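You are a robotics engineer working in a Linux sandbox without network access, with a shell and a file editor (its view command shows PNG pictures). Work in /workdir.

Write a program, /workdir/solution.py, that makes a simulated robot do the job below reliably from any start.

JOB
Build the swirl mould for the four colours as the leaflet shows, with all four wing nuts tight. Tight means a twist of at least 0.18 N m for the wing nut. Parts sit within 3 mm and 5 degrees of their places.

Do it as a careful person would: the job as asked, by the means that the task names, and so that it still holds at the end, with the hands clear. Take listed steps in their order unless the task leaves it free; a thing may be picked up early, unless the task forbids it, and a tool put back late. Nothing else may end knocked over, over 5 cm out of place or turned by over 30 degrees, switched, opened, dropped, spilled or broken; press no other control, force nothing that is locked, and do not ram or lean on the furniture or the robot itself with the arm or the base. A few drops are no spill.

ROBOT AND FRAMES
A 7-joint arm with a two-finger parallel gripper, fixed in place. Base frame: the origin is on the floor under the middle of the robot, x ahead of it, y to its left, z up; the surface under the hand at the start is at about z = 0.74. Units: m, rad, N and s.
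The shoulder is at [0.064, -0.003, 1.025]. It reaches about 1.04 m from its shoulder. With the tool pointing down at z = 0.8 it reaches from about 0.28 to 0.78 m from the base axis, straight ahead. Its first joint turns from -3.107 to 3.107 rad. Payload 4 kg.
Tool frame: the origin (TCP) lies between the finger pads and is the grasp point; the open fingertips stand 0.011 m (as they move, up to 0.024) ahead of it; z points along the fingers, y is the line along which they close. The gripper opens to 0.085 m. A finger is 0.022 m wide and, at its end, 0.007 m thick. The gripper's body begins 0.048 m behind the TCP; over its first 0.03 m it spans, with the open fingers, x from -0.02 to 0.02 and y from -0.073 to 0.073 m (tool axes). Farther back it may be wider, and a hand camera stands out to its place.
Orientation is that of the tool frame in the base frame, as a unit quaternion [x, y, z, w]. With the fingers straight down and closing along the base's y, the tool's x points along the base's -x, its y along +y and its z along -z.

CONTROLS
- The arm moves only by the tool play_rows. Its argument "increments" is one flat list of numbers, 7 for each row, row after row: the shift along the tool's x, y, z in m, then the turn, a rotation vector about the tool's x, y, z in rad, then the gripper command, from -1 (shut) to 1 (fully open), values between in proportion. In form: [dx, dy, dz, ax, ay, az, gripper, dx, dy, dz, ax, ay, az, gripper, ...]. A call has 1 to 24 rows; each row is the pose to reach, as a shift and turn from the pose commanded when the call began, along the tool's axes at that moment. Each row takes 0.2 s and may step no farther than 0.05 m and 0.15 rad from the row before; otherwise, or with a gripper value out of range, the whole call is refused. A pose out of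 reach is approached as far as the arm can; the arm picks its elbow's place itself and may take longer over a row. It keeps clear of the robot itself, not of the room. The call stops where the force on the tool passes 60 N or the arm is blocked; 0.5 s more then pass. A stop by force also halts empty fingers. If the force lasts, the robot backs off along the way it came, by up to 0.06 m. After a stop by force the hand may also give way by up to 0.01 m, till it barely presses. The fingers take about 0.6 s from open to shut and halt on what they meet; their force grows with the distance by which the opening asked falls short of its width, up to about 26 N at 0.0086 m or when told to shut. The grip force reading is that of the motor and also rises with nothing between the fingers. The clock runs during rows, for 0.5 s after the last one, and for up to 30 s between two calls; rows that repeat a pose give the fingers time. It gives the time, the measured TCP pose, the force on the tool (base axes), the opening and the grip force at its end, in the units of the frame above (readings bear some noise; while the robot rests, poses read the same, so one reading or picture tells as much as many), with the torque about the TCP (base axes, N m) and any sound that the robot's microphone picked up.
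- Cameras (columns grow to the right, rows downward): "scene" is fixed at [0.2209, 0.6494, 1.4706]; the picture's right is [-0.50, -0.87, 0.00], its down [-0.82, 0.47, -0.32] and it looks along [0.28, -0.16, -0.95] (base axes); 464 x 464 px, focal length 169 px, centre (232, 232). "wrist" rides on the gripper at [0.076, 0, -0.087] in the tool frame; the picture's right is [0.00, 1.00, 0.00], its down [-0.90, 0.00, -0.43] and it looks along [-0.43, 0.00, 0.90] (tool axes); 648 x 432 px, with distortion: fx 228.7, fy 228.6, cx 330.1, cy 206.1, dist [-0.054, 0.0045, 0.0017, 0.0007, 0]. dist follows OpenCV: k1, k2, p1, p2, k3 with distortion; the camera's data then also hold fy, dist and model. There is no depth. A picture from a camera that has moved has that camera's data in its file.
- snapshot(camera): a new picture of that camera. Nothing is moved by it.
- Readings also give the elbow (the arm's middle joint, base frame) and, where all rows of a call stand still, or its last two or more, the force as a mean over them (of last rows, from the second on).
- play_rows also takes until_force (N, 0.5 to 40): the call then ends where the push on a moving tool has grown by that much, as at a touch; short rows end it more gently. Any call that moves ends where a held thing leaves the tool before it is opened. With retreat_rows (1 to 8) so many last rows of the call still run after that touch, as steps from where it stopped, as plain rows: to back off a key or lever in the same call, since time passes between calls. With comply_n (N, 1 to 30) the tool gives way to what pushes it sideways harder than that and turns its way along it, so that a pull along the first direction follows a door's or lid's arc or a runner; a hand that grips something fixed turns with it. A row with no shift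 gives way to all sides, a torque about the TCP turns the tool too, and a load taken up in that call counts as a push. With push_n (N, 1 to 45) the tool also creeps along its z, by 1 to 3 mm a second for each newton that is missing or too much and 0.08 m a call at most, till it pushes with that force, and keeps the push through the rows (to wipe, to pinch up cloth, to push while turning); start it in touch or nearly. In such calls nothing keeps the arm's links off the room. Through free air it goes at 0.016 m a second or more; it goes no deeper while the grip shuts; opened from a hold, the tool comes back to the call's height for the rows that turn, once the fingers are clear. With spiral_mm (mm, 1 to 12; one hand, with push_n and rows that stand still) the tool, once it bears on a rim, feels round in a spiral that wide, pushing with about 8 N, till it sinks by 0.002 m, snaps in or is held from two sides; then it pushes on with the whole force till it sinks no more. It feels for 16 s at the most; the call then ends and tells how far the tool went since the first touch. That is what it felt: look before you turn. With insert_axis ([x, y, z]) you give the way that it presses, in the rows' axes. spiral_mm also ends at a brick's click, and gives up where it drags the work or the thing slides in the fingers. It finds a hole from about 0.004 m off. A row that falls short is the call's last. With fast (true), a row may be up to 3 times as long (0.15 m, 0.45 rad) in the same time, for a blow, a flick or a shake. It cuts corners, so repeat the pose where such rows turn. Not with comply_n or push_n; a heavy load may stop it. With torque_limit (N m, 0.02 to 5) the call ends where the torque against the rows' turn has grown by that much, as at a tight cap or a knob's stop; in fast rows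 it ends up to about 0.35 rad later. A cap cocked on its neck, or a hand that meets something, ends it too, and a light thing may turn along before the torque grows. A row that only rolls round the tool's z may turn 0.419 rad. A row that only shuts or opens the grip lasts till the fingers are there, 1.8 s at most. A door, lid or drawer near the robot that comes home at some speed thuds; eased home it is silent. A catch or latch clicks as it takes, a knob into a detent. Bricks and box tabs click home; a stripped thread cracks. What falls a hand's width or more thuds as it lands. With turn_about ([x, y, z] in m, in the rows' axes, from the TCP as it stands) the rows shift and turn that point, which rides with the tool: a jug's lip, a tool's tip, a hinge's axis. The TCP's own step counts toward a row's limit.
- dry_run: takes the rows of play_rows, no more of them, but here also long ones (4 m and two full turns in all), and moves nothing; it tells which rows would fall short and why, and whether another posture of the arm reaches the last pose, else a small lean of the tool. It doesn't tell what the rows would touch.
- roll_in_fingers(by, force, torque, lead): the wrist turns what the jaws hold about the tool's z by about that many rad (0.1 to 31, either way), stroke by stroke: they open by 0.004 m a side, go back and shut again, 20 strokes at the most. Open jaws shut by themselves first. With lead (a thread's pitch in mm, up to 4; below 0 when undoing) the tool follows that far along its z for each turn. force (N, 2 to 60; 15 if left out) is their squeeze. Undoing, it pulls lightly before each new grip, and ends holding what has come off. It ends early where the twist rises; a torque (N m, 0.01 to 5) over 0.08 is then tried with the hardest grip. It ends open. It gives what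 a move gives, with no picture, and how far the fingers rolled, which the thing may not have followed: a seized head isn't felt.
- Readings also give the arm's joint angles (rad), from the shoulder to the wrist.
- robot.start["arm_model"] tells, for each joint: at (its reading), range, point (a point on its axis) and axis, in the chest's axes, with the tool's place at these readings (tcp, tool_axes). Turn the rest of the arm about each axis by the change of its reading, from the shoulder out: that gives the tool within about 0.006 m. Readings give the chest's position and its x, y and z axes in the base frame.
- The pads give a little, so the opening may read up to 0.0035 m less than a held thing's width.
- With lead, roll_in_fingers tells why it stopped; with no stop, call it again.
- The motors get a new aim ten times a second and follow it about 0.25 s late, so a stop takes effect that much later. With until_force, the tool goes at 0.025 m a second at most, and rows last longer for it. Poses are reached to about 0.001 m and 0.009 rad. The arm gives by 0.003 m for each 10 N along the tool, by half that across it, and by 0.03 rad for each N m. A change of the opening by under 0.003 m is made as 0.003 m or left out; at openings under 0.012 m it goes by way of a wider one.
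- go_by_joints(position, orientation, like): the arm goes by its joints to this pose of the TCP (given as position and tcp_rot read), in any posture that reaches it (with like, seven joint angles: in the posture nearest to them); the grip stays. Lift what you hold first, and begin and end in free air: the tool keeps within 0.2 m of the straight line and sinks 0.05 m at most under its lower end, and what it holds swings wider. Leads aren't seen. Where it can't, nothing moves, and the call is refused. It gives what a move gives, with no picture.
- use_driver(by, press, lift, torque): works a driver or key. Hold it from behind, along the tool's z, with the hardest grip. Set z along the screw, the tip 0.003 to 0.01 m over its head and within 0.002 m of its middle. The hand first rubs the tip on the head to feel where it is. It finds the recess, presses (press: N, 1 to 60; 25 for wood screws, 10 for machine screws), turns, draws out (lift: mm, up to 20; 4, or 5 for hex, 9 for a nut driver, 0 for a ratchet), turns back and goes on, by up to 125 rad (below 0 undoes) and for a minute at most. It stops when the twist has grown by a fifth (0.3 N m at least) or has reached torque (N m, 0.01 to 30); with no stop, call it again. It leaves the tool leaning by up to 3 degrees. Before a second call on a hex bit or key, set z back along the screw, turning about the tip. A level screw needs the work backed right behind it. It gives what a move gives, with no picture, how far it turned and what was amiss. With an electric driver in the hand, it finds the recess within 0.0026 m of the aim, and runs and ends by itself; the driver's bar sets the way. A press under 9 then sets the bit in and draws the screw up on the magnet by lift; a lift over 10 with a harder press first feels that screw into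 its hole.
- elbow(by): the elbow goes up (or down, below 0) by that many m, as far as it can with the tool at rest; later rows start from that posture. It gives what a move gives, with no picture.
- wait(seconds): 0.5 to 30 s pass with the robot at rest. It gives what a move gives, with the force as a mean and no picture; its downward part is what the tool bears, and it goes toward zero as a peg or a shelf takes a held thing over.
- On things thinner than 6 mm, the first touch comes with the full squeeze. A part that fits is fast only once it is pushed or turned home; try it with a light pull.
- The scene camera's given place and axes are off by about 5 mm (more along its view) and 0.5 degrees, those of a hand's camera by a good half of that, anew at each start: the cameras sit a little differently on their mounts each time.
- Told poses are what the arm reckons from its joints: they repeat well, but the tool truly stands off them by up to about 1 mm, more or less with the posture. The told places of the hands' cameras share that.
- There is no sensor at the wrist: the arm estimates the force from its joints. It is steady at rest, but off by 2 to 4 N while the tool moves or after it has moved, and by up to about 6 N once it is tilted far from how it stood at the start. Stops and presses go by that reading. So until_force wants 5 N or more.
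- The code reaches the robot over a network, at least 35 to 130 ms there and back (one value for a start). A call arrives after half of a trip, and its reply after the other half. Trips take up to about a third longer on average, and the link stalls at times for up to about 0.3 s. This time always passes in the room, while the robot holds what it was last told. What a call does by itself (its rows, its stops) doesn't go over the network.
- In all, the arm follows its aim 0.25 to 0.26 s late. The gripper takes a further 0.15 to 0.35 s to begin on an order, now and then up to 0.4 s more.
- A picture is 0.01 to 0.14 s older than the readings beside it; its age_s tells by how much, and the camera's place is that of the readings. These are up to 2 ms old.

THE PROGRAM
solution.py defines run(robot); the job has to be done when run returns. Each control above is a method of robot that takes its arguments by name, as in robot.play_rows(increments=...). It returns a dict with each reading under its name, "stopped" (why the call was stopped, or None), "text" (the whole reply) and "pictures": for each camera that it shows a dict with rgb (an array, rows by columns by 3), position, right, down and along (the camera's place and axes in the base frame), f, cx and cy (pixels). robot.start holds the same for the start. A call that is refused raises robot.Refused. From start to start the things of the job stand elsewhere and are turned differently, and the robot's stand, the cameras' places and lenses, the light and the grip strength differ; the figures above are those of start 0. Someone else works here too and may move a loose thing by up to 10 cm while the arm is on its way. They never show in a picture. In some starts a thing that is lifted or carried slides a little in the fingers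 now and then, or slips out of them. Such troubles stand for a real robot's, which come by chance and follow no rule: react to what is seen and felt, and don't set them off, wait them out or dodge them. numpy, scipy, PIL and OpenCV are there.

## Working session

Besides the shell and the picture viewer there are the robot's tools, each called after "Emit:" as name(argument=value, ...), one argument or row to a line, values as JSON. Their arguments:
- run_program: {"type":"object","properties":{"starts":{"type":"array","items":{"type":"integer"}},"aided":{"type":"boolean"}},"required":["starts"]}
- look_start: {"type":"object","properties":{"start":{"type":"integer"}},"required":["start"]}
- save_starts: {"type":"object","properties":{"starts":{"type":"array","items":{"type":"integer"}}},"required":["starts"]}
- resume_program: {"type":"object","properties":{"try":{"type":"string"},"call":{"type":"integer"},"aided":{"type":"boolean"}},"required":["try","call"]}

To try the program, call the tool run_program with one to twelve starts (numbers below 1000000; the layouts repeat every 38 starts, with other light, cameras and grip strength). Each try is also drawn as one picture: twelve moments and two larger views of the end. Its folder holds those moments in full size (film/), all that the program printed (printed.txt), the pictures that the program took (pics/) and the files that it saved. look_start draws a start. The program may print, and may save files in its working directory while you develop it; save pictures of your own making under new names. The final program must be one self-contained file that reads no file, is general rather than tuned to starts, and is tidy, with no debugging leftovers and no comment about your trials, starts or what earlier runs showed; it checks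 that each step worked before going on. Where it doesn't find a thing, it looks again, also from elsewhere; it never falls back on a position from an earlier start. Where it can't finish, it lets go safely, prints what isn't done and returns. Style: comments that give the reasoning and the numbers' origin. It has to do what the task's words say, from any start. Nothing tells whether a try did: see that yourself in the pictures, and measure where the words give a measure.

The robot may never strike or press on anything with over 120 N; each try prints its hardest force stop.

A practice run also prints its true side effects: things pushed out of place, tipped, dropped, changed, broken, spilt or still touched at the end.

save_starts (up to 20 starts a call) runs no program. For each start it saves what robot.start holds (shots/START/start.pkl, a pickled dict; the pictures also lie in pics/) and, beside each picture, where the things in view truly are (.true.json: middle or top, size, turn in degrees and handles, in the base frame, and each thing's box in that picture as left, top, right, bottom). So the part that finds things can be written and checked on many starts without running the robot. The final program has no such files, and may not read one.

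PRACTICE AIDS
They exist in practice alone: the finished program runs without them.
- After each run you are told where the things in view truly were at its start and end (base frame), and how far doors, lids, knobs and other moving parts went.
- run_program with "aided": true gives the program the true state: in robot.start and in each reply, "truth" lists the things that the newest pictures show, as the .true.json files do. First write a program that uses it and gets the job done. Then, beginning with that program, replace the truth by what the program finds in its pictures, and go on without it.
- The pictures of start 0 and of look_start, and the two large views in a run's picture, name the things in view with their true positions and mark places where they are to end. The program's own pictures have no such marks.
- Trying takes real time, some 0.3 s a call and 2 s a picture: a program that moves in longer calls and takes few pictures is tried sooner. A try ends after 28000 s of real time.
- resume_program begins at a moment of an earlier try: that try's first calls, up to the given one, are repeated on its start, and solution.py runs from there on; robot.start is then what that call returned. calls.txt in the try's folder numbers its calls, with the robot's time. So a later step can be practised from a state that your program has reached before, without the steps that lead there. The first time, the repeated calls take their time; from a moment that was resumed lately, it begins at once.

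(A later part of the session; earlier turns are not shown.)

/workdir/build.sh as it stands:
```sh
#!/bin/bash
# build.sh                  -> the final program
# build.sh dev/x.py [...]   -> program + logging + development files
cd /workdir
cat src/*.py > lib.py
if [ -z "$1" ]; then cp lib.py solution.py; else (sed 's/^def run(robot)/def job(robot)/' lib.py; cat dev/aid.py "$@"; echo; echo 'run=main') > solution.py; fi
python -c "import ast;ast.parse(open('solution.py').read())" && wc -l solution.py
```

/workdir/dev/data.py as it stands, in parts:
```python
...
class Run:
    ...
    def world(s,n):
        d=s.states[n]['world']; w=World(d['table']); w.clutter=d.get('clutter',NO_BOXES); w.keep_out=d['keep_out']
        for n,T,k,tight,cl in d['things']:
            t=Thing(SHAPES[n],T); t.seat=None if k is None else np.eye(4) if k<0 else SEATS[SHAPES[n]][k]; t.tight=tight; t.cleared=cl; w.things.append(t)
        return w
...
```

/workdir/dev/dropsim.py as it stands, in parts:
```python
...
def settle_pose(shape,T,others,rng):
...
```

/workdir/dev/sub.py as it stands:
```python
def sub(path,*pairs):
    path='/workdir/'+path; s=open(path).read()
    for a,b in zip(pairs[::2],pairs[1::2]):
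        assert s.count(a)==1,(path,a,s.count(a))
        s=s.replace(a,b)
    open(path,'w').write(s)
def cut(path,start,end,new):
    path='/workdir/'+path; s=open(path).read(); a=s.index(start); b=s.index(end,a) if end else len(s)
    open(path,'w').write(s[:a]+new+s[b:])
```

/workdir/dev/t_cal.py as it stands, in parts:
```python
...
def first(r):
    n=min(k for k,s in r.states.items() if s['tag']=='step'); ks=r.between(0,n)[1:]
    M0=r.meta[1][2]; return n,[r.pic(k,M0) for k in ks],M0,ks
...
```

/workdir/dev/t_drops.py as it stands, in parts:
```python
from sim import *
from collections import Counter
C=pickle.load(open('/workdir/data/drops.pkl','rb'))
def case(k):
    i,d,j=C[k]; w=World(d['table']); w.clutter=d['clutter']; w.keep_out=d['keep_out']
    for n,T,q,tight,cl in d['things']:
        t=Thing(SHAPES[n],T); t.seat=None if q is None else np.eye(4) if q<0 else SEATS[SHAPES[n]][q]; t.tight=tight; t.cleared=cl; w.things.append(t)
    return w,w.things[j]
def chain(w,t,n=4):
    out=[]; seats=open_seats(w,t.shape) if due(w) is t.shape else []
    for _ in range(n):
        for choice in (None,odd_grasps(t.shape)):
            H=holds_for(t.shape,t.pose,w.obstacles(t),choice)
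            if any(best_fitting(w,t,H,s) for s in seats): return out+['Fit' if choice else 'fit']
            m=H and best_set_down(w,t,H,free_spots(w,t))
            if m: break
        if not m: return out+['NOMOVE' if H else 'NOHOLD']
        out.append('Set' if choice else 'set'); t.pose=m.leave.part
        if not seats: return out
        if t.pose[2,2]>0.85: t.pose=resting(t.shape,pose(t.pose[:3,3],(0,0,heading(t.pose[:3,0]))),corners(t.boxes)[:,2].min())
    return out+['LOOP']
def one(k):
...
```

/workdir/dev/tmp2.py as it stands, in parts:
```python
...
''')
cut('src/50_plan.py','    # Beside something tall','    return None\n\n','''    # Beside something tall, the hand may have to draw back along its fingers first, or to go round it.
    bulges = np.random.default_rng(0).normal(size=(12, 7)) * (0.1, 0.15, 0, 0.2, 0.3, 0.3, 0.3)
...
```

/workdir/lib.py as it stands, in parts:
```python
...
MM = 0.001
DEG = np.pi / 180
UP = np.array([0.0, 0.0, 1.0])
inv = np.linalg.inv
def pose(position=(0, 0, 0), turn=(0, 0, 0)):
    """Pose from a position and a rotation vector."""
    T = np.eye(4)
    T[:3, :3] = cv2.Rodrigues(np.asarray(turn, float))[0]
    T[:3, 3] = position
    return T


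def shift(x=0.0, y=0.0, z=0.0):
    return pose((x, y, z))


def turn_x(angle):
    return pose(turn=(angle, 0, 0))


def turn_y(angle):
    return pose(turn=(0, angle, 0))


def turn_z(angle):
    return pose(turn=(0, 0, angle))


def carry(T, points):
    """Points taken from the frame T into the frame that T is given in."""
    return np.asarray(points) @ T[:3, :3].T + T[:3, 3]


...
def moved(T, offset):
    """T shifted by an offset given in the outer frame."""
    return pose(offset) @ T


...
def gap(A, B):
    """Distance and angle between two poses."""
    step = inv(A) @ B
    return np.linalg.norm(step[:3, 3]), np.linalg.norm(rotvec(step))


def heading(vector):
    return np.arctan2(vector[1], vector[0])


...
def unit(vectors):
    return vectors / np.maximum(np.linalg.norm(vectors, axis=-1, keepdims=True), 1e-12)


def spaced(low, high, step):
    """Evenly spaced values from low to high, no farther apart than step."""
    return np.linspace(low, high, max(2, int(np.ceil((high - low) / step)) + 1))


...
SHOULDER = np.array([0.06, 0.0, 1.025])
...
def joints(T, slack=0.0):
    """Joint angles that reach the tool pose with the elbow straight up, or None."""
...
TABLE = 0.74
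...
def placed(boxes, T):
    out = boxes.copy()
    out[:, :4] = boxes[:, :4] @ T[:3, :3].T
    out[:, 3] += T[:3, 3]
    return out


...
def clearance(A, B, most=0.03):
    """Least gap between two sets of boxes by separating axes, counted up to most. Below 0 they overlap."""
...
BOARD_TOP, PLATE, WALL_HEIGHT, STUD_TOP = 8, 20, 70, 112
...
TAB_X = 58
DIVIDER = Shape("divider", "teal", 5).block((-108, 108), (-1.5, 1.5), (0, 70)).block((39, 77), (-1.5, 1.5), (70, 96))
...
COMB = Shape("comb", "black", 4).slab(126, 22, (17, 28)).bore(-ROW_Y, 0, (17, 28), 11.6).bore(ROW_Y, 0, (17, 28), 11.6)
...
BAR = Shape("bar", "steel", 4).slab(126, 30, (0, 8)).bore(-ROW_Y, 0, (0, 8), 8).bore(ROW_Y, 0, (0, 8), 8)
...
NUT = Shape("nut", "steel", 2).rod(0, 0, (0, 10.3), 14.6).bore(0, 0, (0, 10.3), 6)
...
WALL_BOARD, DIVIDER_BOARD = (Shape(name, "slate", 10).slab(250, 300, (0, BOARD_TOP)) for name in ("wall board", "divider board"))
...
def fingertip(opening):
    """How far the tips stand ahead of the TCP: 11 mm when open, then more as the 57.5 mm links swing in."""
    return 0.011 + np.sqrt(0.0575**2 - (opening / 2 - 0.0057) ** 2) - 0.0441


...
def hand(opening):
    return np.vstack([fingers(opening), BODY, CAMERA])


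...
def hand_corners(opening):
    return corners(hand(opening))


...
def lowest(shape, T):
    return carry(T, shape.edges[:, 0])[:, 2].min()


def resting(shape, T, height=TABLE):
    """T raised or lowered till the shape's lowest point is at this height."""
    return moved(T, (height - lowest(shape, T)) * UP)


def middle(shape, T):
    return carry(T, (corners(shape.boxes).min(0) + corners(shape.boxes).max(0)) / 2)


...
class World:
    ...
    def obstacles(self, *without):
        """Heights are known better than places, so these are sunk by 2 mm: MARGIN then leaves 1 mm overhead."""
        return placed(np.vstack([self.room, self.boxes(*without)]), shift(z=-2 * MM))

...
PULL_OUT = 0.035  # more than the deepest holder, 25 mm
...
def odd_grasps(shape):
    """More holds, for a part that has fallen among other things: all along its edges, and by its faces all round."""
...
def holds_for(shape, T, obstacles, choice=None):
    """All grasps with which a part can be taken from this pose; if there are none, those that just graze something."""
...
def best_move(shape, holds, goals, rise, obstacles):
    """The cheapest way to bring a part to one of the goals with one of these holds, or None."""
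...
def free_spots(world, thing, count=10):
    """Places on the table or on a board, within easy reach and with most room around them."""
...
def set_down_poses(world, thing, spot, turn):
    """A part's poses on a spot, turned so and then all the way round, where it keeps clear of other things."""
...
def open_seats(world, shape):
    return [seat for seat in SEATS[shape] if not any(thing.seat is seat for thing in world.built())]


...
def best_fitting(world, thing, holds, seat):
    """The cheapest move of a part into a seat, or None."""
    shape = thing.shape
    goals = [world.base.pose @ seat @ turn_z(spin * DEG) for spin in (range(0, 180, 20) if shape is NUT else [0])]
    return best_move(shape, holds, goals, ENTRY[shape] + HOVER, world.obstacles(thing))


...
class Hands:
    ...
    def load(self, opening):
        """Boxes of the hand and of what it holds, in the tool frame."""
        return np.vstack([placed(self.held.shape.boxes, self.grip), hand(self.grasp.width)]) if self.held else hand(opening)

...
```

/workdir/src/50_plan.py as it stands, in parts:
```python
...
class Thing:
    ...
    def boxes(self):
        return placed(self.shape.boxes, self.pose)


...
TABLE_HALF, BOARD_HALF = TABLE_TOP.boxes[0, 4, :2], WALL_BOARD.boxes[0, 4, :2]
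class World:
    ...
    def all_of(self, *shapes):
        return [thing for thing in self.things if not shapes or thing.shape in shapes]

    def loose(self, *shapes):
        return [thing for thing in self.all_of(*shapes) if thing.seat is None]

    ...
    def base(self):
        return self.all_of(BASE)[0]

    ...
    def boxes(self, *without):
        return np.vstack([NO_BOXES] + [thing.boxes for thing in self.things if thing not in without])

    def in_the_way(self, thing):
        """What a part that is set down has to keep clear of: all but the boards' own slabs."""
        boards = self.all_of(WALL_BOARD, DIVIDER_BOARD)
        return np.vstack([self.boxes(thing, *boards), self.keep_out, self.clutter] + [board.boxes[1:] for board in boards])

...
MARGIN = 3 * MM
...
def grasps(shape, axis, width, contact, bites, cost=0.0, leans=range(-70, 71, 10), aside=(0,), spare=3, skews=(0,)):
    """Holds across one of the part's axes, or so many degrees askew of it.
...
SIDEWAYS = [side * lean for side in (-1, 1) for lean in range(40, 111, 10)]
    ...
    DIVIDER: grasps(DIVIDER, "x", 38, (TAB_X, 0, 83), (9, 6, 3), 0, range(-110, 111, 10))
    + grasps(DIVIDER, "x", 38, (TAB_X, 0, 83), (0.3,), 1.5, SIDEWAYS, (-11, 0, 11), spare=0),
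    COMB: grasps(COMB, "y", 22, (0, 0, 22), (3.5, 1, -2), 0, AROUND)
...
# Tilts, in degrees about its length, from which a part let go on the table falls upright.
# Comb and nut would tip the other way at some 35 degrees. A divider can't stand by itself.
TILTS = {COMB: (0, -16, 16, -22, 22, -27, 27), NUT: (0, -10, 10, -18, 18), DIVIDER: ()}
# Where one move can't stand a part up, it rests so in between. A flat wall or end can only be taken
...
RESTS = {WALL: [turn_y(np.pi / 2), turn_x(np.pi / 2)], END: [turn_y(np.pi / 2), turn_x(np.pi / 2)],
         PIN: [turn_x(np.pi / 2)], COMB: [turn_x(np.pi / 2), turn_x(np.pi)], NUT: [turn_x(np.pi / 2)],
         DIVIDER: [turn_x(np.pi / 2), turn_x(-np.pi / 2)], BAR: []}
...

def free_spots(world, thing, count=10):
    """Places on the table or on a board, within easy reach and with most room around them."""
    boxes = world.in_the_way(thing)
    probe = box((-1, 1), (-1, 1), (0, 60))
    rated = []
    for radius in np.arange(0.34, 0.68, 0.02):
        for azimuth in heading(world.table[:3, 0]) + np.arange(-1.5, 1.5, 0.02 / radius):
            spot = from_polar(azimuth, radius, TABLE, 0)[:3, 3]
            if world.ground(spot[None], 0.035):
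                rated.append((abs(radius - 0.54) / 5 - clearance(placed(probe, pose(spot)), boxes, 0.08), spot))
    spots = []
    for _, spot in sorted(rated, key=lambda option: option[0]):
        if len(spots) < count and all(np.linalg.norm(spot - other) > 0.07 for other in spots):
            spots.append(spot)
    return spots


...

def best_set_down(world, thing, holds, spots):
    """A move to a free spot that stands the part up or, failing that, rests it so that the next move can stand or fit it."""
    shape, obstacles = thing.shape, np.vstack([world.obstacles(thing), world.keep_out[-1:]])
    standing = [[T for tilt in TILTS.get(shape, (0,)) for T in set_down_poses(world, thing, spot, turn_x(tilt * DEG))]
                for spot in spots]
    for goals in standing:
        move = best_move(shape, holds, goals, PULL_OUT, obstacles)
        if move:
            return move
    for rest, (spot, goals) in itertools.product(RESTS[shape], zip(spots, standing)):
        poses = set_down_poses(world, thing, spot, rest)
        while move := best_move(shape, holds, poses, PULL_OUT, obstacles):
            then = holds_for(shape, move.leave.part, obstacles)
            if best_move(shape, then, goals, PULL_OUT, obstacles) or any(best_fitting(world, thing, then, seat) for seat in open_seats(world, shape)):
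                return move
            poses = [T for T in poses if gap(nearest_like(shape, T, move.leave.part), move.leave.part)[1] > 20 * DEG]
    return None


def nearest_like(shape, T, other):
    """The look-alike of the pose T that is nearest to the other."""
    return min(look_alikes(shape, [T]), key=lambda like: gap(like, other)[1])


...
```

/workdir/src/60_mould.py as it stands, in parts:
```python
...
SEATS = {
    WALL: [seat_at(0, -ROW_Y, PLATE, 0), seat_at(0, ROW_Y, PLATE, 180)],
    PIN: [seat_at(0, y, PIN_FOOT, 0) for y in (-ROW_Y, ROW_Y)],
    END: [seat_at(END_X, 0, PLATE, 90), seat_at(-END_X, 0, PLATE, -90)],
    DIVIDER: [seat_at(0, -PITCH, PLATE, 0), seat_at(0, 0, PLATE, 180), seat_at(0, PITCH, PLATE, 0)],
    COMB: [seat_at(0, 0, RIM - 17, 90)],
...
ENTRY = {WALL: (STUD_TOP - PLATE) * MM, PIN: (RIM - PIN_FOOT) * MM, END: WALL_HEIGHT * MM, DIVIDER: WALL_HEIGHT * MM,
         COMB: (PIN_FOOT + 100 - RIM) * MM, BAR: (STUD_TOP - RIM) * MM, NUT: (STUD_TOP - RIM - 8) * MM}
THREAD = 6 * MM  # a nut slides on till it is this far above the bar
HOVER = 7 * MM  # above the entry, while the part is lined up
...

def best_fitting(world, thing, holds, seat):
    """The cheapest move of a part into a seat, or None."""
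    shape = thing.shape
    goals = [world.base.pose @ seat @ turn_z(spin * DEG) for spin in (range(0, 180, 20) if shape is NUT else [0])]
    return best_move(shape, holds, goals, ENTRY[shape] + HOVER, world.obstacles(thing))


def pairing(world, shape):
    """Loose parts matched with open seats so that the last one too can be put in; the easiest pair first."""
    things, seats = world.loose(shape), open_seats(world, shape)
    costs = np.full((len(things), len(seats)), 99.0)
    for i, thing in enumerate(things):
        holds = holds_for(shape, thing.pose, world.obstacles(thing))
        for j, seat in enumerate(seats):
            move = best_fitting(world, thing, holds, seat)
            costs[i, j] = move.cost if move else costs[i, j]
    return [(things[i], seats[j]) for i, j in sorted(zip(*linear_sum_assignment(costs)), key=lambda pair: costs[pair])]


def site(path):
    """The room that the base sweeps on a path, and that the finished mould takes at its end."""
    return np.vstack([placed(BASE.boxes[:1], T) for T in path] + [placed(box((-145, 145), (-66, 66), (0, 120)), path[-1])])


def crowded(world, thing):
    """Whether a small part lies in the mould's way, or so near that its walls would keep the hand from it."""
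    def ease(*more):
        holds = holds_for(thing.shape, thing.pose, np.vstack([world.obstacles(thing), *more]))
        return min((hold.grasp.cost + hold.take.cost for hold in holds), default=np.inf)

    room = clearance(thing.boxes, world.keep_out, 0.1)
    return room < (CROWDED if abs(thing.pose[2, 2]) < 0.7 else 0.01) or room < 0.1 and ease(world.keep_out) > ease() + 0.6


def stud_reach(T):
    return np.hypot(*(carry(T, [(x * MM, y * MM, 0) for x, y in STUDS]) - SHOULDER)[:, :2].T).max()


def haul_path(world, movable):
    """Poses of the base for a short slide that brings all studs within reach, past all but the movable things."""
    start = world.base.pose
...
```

View /workdir/v.png

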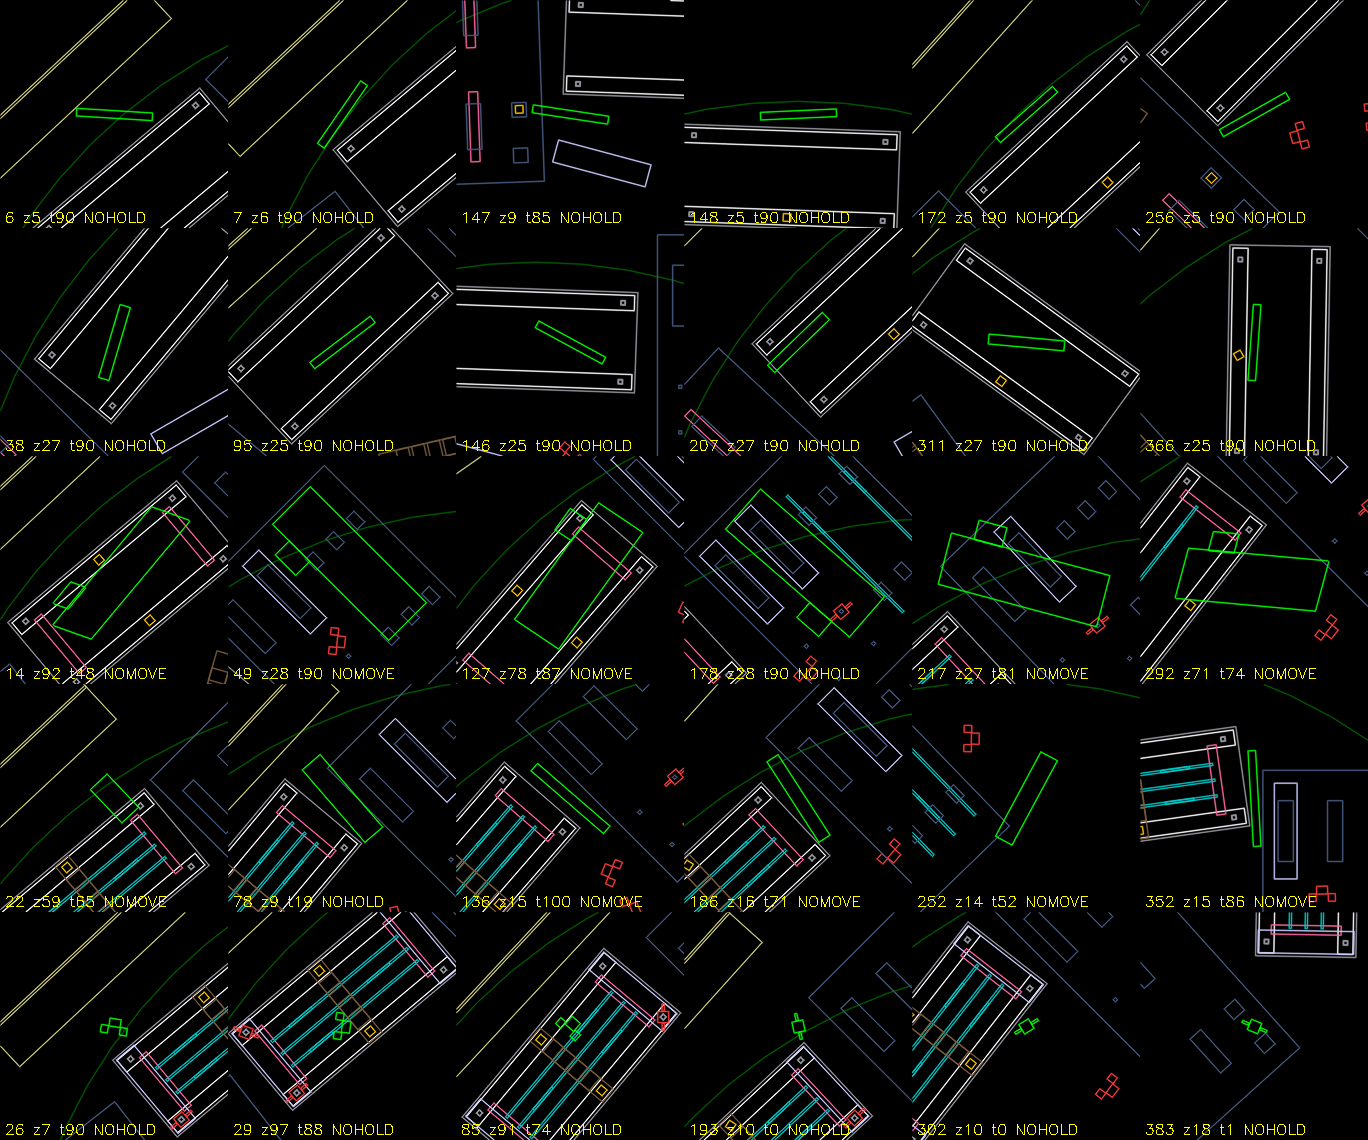

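```bash
cd /workdir/dev; cat > tmp.py <<'EOF'
from t_drops import *
R=pickle.load(open('/workdir/data/drops_out.pkl','rb'))
for r in [r for r in R if r[1]=='divider' and 'NOMOVE' in r[3]][::4]:
    w,t=case(r[0]); H=holds_for(DIVIDER,t.pose,w.obstacles(t)); O=holds_for(DIVIDER,t.pose,w.obstacles(t),odd_grasps(DIVIDER))
    sp=free_spots(w,t); ob=np.vstack([w.obstacles(t),w.keep_out[-1:]])
    P=[set_down_poses(w,t,s,turn_x(a*DEG)) for s in sp for a in (90,-90)]; allP=sum(P,[])
    m=best_move(DIVIDER,H+O,allP,PULL_OUT,ob)
    good=0
    for T in allP[::max(1,len(allP)//12)]:
        h=holds_for(DIVIDER,T,ob); good+=any(best_fitting(w,t,h,s) for s in open_seats(w,DIVIDER))
    print(r[0],C[r[0]][0],r[2],'holds',len(H),Counter(round(h.grasp.width/MM) for h in O),'poses',len(allP),'move',bool(m),'good',good,'seats',len(open_seats(w,DIVIDER)))
EOF
OMP_NUM_THREADS=1 python tmp.py
```

```text
14 0 mould holds 8 Counter({70: 2}) poses 8 move True good 0 seats 3
45 1 mould holds 64 Counter({70: 58}) poses 1 move False good 0 seats 3
49 1 else holds 25 Counter({70: 68}) poses 1 move False good 0 seats 1
73 2 else holds 17 Counter({70: 64}) poses 12 move True good 0 seats 2
127 4 mould holds 12 Counter({3: 24, 70: 23}) poses 5 move True good 0 seats 3
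156 5 mould holds 22 Counter({70: 90, 3: 1}) poses 0 move False good 0 seats 2
212 7 mould holds 10 Counter({70: 74}) poses 0 move False good 0 seats 3
217 7 else holds 4 Counter({70: 42}) poses 0 move False good 0 seats 1
262 9 mould holds 56 Counter({70: 64, 3: 4}) poses 0 move False good 0 seats 3
294 10 else holds 20 Counter({70: 68}) poses 2 move False good 0 seats 1
348 13 else holds 12 Counter({70: 26}) poses 12 move True good 0 seats 1
403 18 else holds 42 Counter({70: 38}) poses 4 move True good 0 seats 2
```

```bash
cd /workdir/dev; cat > tmp.py <<'EOF'
from sub import *
# ---- planning
sub('src/50_plan.py',
'''    + grasps(DIVIDER, "x", 38, (TAB_X, 0, 83), (0.3,), 1.5, SIDEWAYS, (-11, 0, 11), spare=0),''',
'''    + grasps(DIVIDER, "x", 38, (TAB_X, 0, 83), (0.3,), 1.5, SIDEWAYS, (-11, -5, 0, 5, 11), spare=0),''',
'''# Comb and nut would tip the other way at some 35 degrees. A divider can't stand by itself.
TILTS = {COMB: (0, -16, 16, -22, 22, -27, 27), NUT: (0, -10, 10, -18, 18), DIVIDER: ()}''',
'''# Comb and nut would tip the other way at some 35 degrees, a bar at 75. A divider can't stand by itself.
TILTS = {COMB: (0, -16, 16, -22, 22, -27, 27), NUT: (0, -10, 10, -18, 18), BAR: (0, -20, 20, -40, 40, -60, 60), DIVIDER: ()}''',
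'''def free_spots(world, thing, count=10):''','''def free_spots(world, thing, count=12):''',
'np.arange(0.34, 0.68, 0.02)','np.arange(0.34, 0.74, 0.02)',
'''    def in_the_way(self''','''    def touched_by(self, boxes, thing):
        """The other loose parts that these boxes cut into."""
        return [other for other in self.loose(*SEATS) if other is not thing and clearance(boxes, other.boxes) < -2 * MM]

    def in_the_way(self''')
cut('src/50_plan.py','def best_set_down(','def nearest_like(','''def on_holders(world, thing):
    """Poses of a divider that lies across its board's holders, where there is room under its tab."""
    poses = [resting(DIVIDER, board.pose @ shift(x * MM, y * MM) @ turn_z(yaw * DEG) @ turn_x(tilt * DEG) @ shift(z=-35 * MM), TABLE + 26 * MM)
             for board in world.all_of(DIVIDER_BOARD)
             for x, y, yaw, tilt in itertools.product((46, 84), (-30, 0, 30), (-90, 90), (-90, 90))]
    others = world.boxes(thing, *world.all_of(DIVIDER_BOARD))
    return [T for T in poses if clearance(placed(DIVIDER.boxes, T), others) > 1.5 * MM]


def best_set_down(world, thing, holds, spots, urgent=False):
    """A move to a free spot that stands the part up or, failing that, rests it so that the next move can stand or fit it.

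    If it is urgent that the part leaves its place, any rest will do.
    """
    shape, obstacles = thing.shape, np.vstack([world.obstacles(thing), world.keep_out[-1:]])
    standing = [[T for tilt in TILTS.get(shape, (0,)) for T in set_down_poses(world, thing, spot, turn_x(tilt * DEG))]
                for spot in spots]
    for goals in standing:
        move = best_move(shape, holds, goals, PULL_OUT, obstacles)
        if move:
            return move
    rests = ((set_down_poses(world, thing, spot, rest), goals) for rest in RESTS[shape] for spot, goals in zip(spots, standing))
    for poses, goals in itertools.chain([(on_holders(world, thing), [])] if shape is DIVIDER else [], rests):
        while move := best_move(shape, holds, poses, PULL_OUT, obstacles):
            then = holds_for(shape, move.leave.part, obstacles)
            if (urgent or best_move(shape, then, goals, PULL_OUT, obstacles)
                    or any(best_fitting(world, thing, then, seat) for seat in open_seats(world, shape))):
                return move
            poses = [T for T in poses if np.any(np.greater(gap(nearest_like(shape, T, move.leave.part), move.leave.part), (0.05, 20 * DEG)))]
    return None


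def ends_of_shoves(world, thing):
    """How far and which way a part can be slid without meeting anything, and what room it gains by that."""
    def room(T):
        own = placed(shape.boxes, T)
        above = np.vstack([moved_boxes for height in (0.012, 0.04, 0.07) for moved_boxes in [placed(own, shift(z=height))]])
        return clearance(above, obstacles, 0.06) - max(0, np.hypot(*(middle(shape, T) - SHOULDER)[:2]) - 0.64) / 2

    shape, obstacles = thing.shape, world.obstacles(thing)
    least = min(0, clearance(thing.boxes, obstacles)) - MM
    axes = [heading(axis) for axis in thing.pose[:3, :3].T if abs(axis[2]) < 0.7] + [heading(world.base.pose[:3, 0])]
    for angle in np.unique(np.round([(axis + turn * DEG) % (2 * np.pi) for axis in axes for turn in range(0, 360, 45)], 1)):
        way = turn_z(angle)[:3, 0]
        for length in np.arange(0.005, 0.23, 0.005):
            T = moved(thing.pose, length * way)
            if (clearance(placed(shape.boxes, T), obstacles) < least
                    or np.any(np.abs(carry(inv(world.table), middle(shape, T))[:2]) > TABLE_HALF - 0.08) and way @ world.table[:3, 0] < 0.3):
                break
            if round(length / 0.005) % 5 == 0:
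                yield room(resting(shape, T, min(lowest(shape, T), TABLE + PLATE * MM))) - length / 12, way, length


def best_shove(world, thing, random):
    """Tool poses before and after the shut fingers slide a part to where there is more room round it, or None."""
    obstacles, own, centre = world.obstacles(thing), thing.boxes, middle(thing.shape, thing.pose)
    heights = sorted({TABLE + level * MM + 1.5 * MM for level in (0, BOARD_TOP, PLATE)} | {centre[2] - 1.5 * MM}, key=lambda z: abs(z - centre[2] + 0.003))
    slants = sorted(itertools.product((0, -20, 20, -40, 40), (0, -15, 15, -30, 30), (0, 180)), key=lambda slant: np.hypot(*slant[:2]))
    for _, way, length in sorted(ends_of_shoves(world, thing), key=lambda end: random.normal(0, 0.004) - end[0]):
        for (lean, roll, turn), height in itertools.product(slants, heights):
            T = pose(centre, heading(way) * UP) @ turn_x(roll * DEG) @ turn_y(np.pi - lean * DEG) @ turn_z(turn * DEG) @ shift(z=-fingertip(0))
            T = moved(T, (height - carry(T, hand_corners(0))[:, 2].min()) * UP)
            if joints(T) is None or clearance(placed(hand(0), T), own) > -MM:
                continue
            while (room := clearance(placed(hand(0), T), own)) < 6 * MM:
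                T = moved(T, (room - 7 * MM) * way)
            path = [moved(T, far * way) for far in spaced(0, length + 6 * MM, 0.015)]
            if all(joints(P) is not None and clearance(placed(hand(0), P), obstacles, 2 * MARGIN) >= MARGIN
                   for P in path + [moved(end, rise * UP) for end in (T, path[-1]) for rise in (0.025, 0.05)]):
                return T, path[-1]
    return None


''')
cut('src/60_mould.py','def best_fitting(','def site(','''def best_fitting(world, thing, holds, seat):
    """The cheapest move of a part into a seat, or None.

    A divider that is held from its side may be let go just short of home. And it may have to go in the
    wrong way round, so that it can be taken out again from above.
    """
    shape, obstacles = thing.shape, world.obstacles(thing)
    ways = {NUT: [(THREAD, range(0, 180, 20))], DIVIDER: itertools.product((0, 8 * MM, 16 * MM), ([0], [180]))}.get(shape, [(0, [0])])
    for short, spins in sorted(ways, key=lambda way: way[1][0]):
        goals = [world.base.pose @ seat @ pose(short * UP, spin * DEG * UP) for spin in spins]
        if spins[0] == 0 or thing.pose[2, 2] < 0.9:
            move = best_move(shape, holds, goals, ENTRY[shape] + HOVER - short, obstacles)
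            if move:
                return move._replace(cost=move.cost + short / 0.01 + spins[0] / 60)
    return None


def pairing(world, shape):
    """Loose parts matched with open seats so that the last one too can be put in; the easiest pair first."""
    things, seats = world.loose(shape), open_seats(world, shape)
    costs = np.full((len(things), len(seats)), 99.0)
    for i, thing in enumerate(things):
        holds = holds_for(shape, thing.pose, world.obstacles(thing))
        for j, seat in enumerate(seats):
            move = best_fitting(world, thing, holds, seat)
            costs[i, j] = move.cost if move else costs[i, j]
    return [(things[i], seats[j]) for i, j in sorted(zip(*linear_sum_assignment(costs)), key=lambda pair: costs[pair])]


def swept_up(shape, T, height):
    return np.vstack([placed(shape.boxes, moved(T, rise * UP)) for rise in spaced(3 * MM, height, 0.01)])


def lying_on(world, thing):
    return world.touched_by(swept_up(thing.shape, thing.pose, PULL_OUT), thing)


def lying_in(world, shape, seat, thing=None):
    return world.touched_by(swept_up(shape, world.base.pose @ seat, ENTRY[shape] + HOVER), thing)


''')
EOF
python tmp.py; cd ..; ./build.sh dev/full.py; cd dev; python - <<'EOF'
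from sub import *
sub('dev/t_drops.py',"        if not m: return out+['NOMOVE' if H else 'NOHOLD']\n",'''        if not m:
            sh=best_shove(w,t,np.random.default_rng(0))
            if not sh: return out+['NOMOVE' if H else 'NOHOLD']
            d=sh[1][:3,3]-sh[0][:3,3]; t.pose=settle_pose(t.shape,moved(t.pose,d-6*MM*unit(d)),w.boxes(t),np.random.default_rng(0)); out.append('shove'); continue
''','from sim import *','from dropsim import *','n=4','n=5')
EOF
time OMP_NUM_THREADS=1 timeout 575 python t_drops.py
```

```text
2329 solution.py
wall else {'fit': 12, 'Set fit': 3, 'set fit': 2, 'Fit': 2, 'shove Fit': 1}
wall mould {'fit': 24, 'set fit': 12, 'Set fit': 3, 'shove shove shove shove shove LOOP': 1, 'shove Set fit': 1, 'set set fit': 1}
pin else {'Set fit': 8, 'set fit': 7, 'NOHOLD': 5, 'fit': 2, 'shove NOHOLD': 1, 'shove Set fit': 1, 'Set set fit': 1, 'shove shove shove shove shove LOOP': 1, 'shove set fit': 1}
pin mould {'NOHOLD': 17, 'fit': 10, 'Set fit': 2, 'set fit': 2, 'shove NOHOLD': 1}
end else {'fit': 7, 'set fit': 6, 'set set fit': 5, 'Set set fit': 3, 'Set fit': 1}
end mould {'fit': 10, 'set set fit': 10, 'set fit': 8, 'shove shove shove shove Set LOOP': 1, 'NOHOLD': 1}
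divider else {'shove shove shove shove shove LOOP': 14, 'fit': 13, 'set fit': 5, 'Fit': 1, 'NOMOVE': 1, 'shove shove fit': 1, 'shove shove shove fit': 1}
divider mould {'fit': 27, 'set fit': 7, 'shove shove shove shove shove LOOP': 5, 'shove shove NOMOVE': 3, 'NOHOLD': 3, 'NOMOVE': 2, 'shove shove Fit': 2, 'shove NOHOLD': 2, 'Fit': 2, 'shove shove shove NOMOVE': 1, 'shove fit': 1, 'shove shove shove shove Fit': 1, 'shove NOMOVE': 1, 'Set fit': 1}
comb else {'fit': 5, 'set fit': 3, 'set': 2, 'shove shove shove shove shove LOOP': 1}
comb mould {'fit': 10, 'set fit': 9, 'set': 2, 'shove set set fit': 1, 'Set fit': 1}
bar else {'set': 11, 'fit': 9, 'Set': 4, 'Fit': 3, 'shove shove shove shove shove LOOP': 2, 'Set Fit': 2, 'shove shove Fit': 1, 'shove Fit': 1, 'shove shove NOHOLD': 1, 'shove shove shove fit': 1}
bar mould {'fit': 14, 'Fit': 6, 'Set Fit': 4, 'shove Fit': 4, 'shove shove shove shove shove LOOP': 4, 'shove fit': 2, 'set': 2, 'NOHOLD': 2, 'shove Set Fit': 1, 'shove Set Set Set Set LOOP': 1}
nut else {'fit': 15, 'set fit': 7, 'Fit': 6, 'set': 4, 'NOHOLD': 2, 'shove NOHOLD': 2, 'shove shove Fit': 1, 'shove fit': 1, 'shove shove shove shove shove LOOP': 1}
nut mould {'fit': 8, 'Fit': 6, 'NOHOLD': 4, 'set fit': 2, 'shove shove NOHOLD': 1, 'shove fit': 1}
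real	5m44.265s
user	11m18.559s
sys	0m0.235s
```

```bash
cd /workdir; wc -l src/*.py dev/*.py; cat build.sh; cat src/00_head.py src/10_geometry.py src/20_arm.py
```

```text
    18 src/00_head.py
    86 src/10_geometry.py
   134 src/20_arm.py
   258 src/30_shapes.py
   187 src/40_vision.py
   326 src/45_find.py
   422 src/50_plan.py
   146 src/60_mould.py
   121 src/65_stock.py
   271 src/70_hands.py
   231 src/80_builder.py
    21 src/90_run.py
   105 dev/aid.py
    27 dev/col.py
    23 dev/collect.py
   121 dev/data.py
    27 dev/drop.py
    47 dev/dropsim.py
    22 dev/e1.py
     1 dev/full.py
    30 dev/lab.py
    16 dev/m1.py
    38 dev/m2.py
    15 dev/m3.py
    11 dev/m4.py
    22 dev/main1.py
    48 dev/meas.py
    17 dev/nut1.py
    18 dev/nut2.py
     7 dev/nut3.py
    21 dev/nut4.py
    18 dev/nut5.py
    21 dev/nut6.py
     6 dev/quick.py
    11 dev/show.py
    40 dev/sim.py
    27 dev/slides.py
     9 dev/sub.py
    15 dev/t1.py
     4 dev/t10.py
    15 dev/t11.py
    11 dev/t2.py
    47 dev/t3.py
     7 dev/t4.py
     4 dev/t5.py
    23 dev/t6.py
    31 dev/t7.py
     3 dev/t8.py
    19 dev/t9.py
    27 dev/t_cal.py
    15 dev/t_cal2.py
    15 dev/t_clutter.py
    34 dev/t_drops.py
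     9 dev/t_dv.py
    32 dev/t_find.py
    25 dev/t_held.py
    37 dev/t_hunt.py
    20 dev/t_hunt2.py
    23 dev/t_hunt3.py
    22 dev/t_lab.py
    16 dev/t_mask.py
    26 dev/t_odd.py
    26 dev/t_ref.py
    14 dev/t_tab.py
   132 dev/tmp.py
    20 dev/tmp2.py
    11 dev/tmp_n.py
  3652 total
#!/bin/bash
# build.sh                  -> the final program
# build.sh dev/x.py [...]   -> program + logging + development files
cd /workdir
cat src/*.py > lib.py
if [ -z "$1" ]; then cp lib.py solution.py; else (sed 's/^def run(robot)/def job(robot)/' lib.py; cat dev/aid.py "$@"; echo; echo 'run=main') > solution.py; fi
python -c "import ast;ast.parse(open('solution.py').read())" && wc -l solution.py
"""Builds the swirl mould as its leaflet shows."""

import functools
import itertools
import math
from collections import Counter, namedtuple

import cv2
import numpy as np
from scipy import ndimage
from scipy.optimize import linear_sum_assignment
from scipy.spatial.transform import Rotation


class Trouble(Exception):
    """A step did not go as planned. The builder then looks again and plans anew."""


# ---------------------------------------------------------------------------
# Geometry. A pose is a 4 x 4 matrix; lengths are in m and angles in rad.
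# ---------------------------------------------------------------------------

MM = 0.001
DEG = np.pi / 180
UP = np.array([0.0, 0.0, 1.0])
inv = np.linalg.inv


def pose(position=(0, 0, 0), turn=(0, 0, 0)):
    """Pose from a position and a rotation vector."""
    T = np.eye(4)
    T[:3, :3] = cv2.Rodrigues(np.asarray(turn, float))[0]
    T[:3, 3] = position
    return T


def shift(x=0.0, y=0.0, z=0.0):
    return pose((x, y, z))


def turn_x(angle):
    return pose(turn=(angle, 0, 0))


def turn_y(angle):
    return pose(turn=(0, angle, 0))


def turn_z(angle):
    return pose(turn=(0, 0, angle))


def carry(T, points):
    """Points taken from the frame T into the frame that T is given in."""
    return np.asarray(points) @ T[:3, :3].T + T[:3, 3]


def rotvec(T):
    return Rotation.from_matrix(T[:3, :3]).as_rotvec()


def moved(T, offset):
    """T shifted by an offset given in the outer frame."""
    return pose(offset) @ T


def at_height(T, z):
    return moved(T, (0, 0, z - T[2, 3]))


def between(A, B, share):
    """Pose that lies this share of the way from A to B."""
    step = inv(A) @ B
    return A @ pose(share * step[:3, 3], share * rotvec(step))


def gap(A, B):
    """Distance and angle between two poses."""
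    step = inv(A) @ B
    return np.linalg.norm(step[:3, 3]), np.linalg.norm(rotvec(step))


def heading(vector):
    return np.arctan2(vector[1], vector[0])


def wrap(angle):
    return (angle + np.pi) % (2 * np.pi) - np.pi


def unit(vectors):
    return vectors / np.maximum(np.linalg.norm(vectors, axis=-1, keepdims=True), 1e-12)


def spaced(low, high, step):
    """Evenly spaced values from low to high, no farther apart than step."""
    return np.linspace(low, high, max(2, int(np.ceil((high - low) / step)) + 1))


def hand_pose(position, yaw, lean=0.0):
    """Tool pointing down, the camera looking towards yaw; lean tips the fingers that way too."""
    return pose(position, (0, 0, yaw)) @ turn_y(np.pi - lean)


# ---------------------------------------------------------------------------
# The arm: what it can reach, and the calls that move it.
# ---------------------------------------------------------------------------

# From the arm model: where the first two axes cross, then the lengths up to the TCP.
SHOULDER = np.array([0.06, 0.0, 1.025])
UPPER_ARM, FOREARM, HAND = 0.4208, 0.3143, 0.3095
# The joints' ranges, drawn in so that plans keep off the stops and off a straight elbow or wrist.
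# The first joint ends early on the left, where the robot's own mast stands.
JOINT_LOW = np.array([-2.9, -1.0, -2.9, 0.38, -2.6, 0.2, -2.95])
JOINT_HIGH = np.array([1.7, 2.1, 2.9, 2.45, 2.6, 1.98, 2.95])
SLACK = 0.06  # on its way the arm may go this much nearer to the stops
WIDEST = 0.085
MOST_ROWS = 24
ROW_SHIFT, ROW_TURN = 0.045, 0.14  # a little under what one row may step
AIM_SHIFT, AIM_TURN = 0.6 * MM, 0.35 * DEG  # the arm rounds its aim by up to this much


def joints(T, slack=0.0):
    """Joint angles that reach the tool pose with the elbow straight up, or None."""
    x, y, z = (T[:3, 3] - HAND * T[:3, 2] - SHOULDER).tolist()
    bend = (x * x + y * y + z * z - UPPER_ARM**2 - FOREARM**2) / (2 * UPPER_ARM * FOREARM)
    if abs(bend) > 1:
        return None
    swing, elbow = math.atan2(y, x), math.acos(bend)
    pitch = math.atan2(math.hypot(x, y), z) - math.atan2(FOREARM * math.sin(elbow), UPPER_ARM + FOREARM * bend)
    a, b, c, d = math.cos(swing), math.sin(swing), math.cos(pitch + elbow), math.sin(pitch + elbow)
    rest = np.array([[a * c, b * c, -d], [-b, a, 0], [a * d, b * d, c]]) @ T[:3, :3]
    angles = np.array([swing, pitch, 0.0, elbow, math.atan2(-rest[1, 2], rest[0, 2]),
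                       math.atan2(math.hypot(*rest[:2, 2]), rest[2, 2]), math.atan2(rest[2, 1], rest[2, 0])])
    return angles if ((JOINT_LOW - slack < angles) & (angles < JOINT_HIGH + slack)).all() else None


def tool_at(angles):
    swing, pitch, _, elbow, twist, bend, roll = angles
    return (pose(SHOULDER, swing * UP) @ turn_y(pitch) @ shift(z=UPPER_ARM) @ turn_y(elbow) @ shift(z=FOREARM)
            @ turn_z(-twist) @ turn_y(bend) @ turn_z(np.pi - roll) @ shift(z=HAND))


def to_polar(T):
    """A tool pose as azimuth, radius, height, roll and two tilts, all about the first joint's axis.

    The roll is close to the last joint's angle: 0 with the camera on the far side.
    """
    out = T[:3, 3] - SHOULDER
    local = turn_z(-heading(out)) @ T
    tilt = unit(np.cross(-UP, local[:3, 2])) * np.arccos(np.clip(-local[2, 2], -1, 1))
    roll = heading((pose(turn=-tilt) @ local)[:3, 0])
    return np.array([heading(out), np.hypot(*out[:2]), T[2, 3], roll, *tilt[:2]])


def from_polar(azimuth, radius, height, roll, tilt_x=0.0, tilt_y=0.0):
    return (shift(*SHOULDER[:2]) @ turn_z(azimuth) @ pose((radius, 0, height), (tilt_x, tilt_y, 0))
            @ turn_z(roll) @ turn_x(np.pi))


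def arc(A, B, bulge=0.0):
    """Poses from A to B with all joints turning evenly, so that none meets its stop. A bulge is added halfway."""
    a, b = joints(A, SLACK), joints(B, SLACK)
    shares = spaced(0, 1, 0.1 / max((np.abs(b - a) + np.pi * np.abs(bulge)).max(), 0.1))
    return [tool_at(a + share * (b - a) + np.sin(np.pi * share) * bulge) for share in shares]


def rows_along(stops, step=ROW_SHIFT):
    """Rows through a chain of poses. They start and end gently, and peak at 1.3 times the mean speed."""
    times = np.cumsum([0] + [max(far / step, angle / ROW_TURN, 1e-6) for far, angle in map(gap, stops, stops[1:])])
    even = np.linspace(0, 1, int(1.3 * times[-1]) + 2)[1:]
    places = np.interp(times[-1] * (even - 0.3 * np.sin(2 * np.pi * even) / (2 * np.pi)), times, range(len(stops)))
    legs = np.minimum(places.astype(int), len(stops) - 2)
    return [between(stops[leg], stops[leg + 1], place - leg) for leg, place in zip(legs, places)]


def stop_on(path, T):
    """Where the command stands after a stop at the measured pose T: on the path, and as far along it as T."""
    legs = [(between(A, B, share), B[:3, 3] - A[:3, 3]) for A, B in zip(path, path[1:])
            for share in spaced(0, 1, 0.25 * MM / max(gap(A, B)[0], 0.05 * gap(A, B)[1], MM))]
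    P, way = min(legs, key=lambda leg: np.linalg.norm(leg[0][:3, 3] - T[:3, 3]) + 0.05 * np.abs(leg[0] - T)[:3, :3].max())
    return moved(P, unit(way) * (unit(way) @ (T[:3, 3] - P[:3, 3])))


class Arm:
    """Keeps track of the measured pose and of the commanded one, from which all rows count."""

    def __init__(self, robot):
        self.robot = robot
        self.jaws = WIDEST
        self.read(robot.start)
        self.aim = self.tcp

    def read(self, reply):
        self.reply = reply
        self.tcp = pose(reply["position"], Rotation.from_quat(reply["tcp_rot"]).as_rotvec())
        self.opening = reply["opening"]
        self.force = np.array(reply["force"])

    def call(self, control, **arguments):
        """Runs a control that leaves the arm at a pose of its own choosing."""
        try:
            self.read(control(**arguments))
        except self.robot.Refused as refusal:
            raise Trouble(f"the robot refused a move ({refusal})") from refusal
        self.aim = self.tcp
        return self.reply["stopped"]

    def play(self, poses, jaws=None, **options):
        """Goes through the poses. Returns why the arm stopped early, or None."""
        if jaws is not None:
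            self.jaws = float(np.clip(jaws, 0, WIDEST))
        for first in range(0, len(poses), MOST_ROWS):
            batch = poses[first:first + MOST_ROWS]
            steps = [inv(self.aim) @ T for T in batch]
            rows = [[*step[:3, 3], *rotvec(step), 2 * self.jaws / WIDEST - 1] for step in steps]
            start = self.aim
            stopped = self.call(self.robot.play_rows, increments=np.ravel(rows).tolist(), **options)
            if stopped:
                self.aim = stop_on([start, *batch], self.tcp)
                return stopped
            self.aim = batch[-1]
        return None

    def sync(self):
        """In free air the command lies within the rounding of the measured pose; this draws the record to it."""
        offset = np.clip(self.aim[:3, 3] - self.tcp[:3, 3], -AIM_SHIFT, AIM_SHIFT)
        turn = np.clip(rotvec(inv(self.tcp) @ self.aim), -AIM_TURN, AIM_TURN)
        self.aim = moved(self.tcp @ pose(turn=turn), offset)

    def go(self, target, jaws=None, step=ROW_SHIFT, **options):
        return self.play(rows_along([self.aim, target], step), jaws, **options)

    def set_jaws(self, jaws):
        """The fingers start up to 0.75 s late and take 0.6 s, hence the repeated rows."""
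        return self.play([self.aim] * 5, jaws)
```

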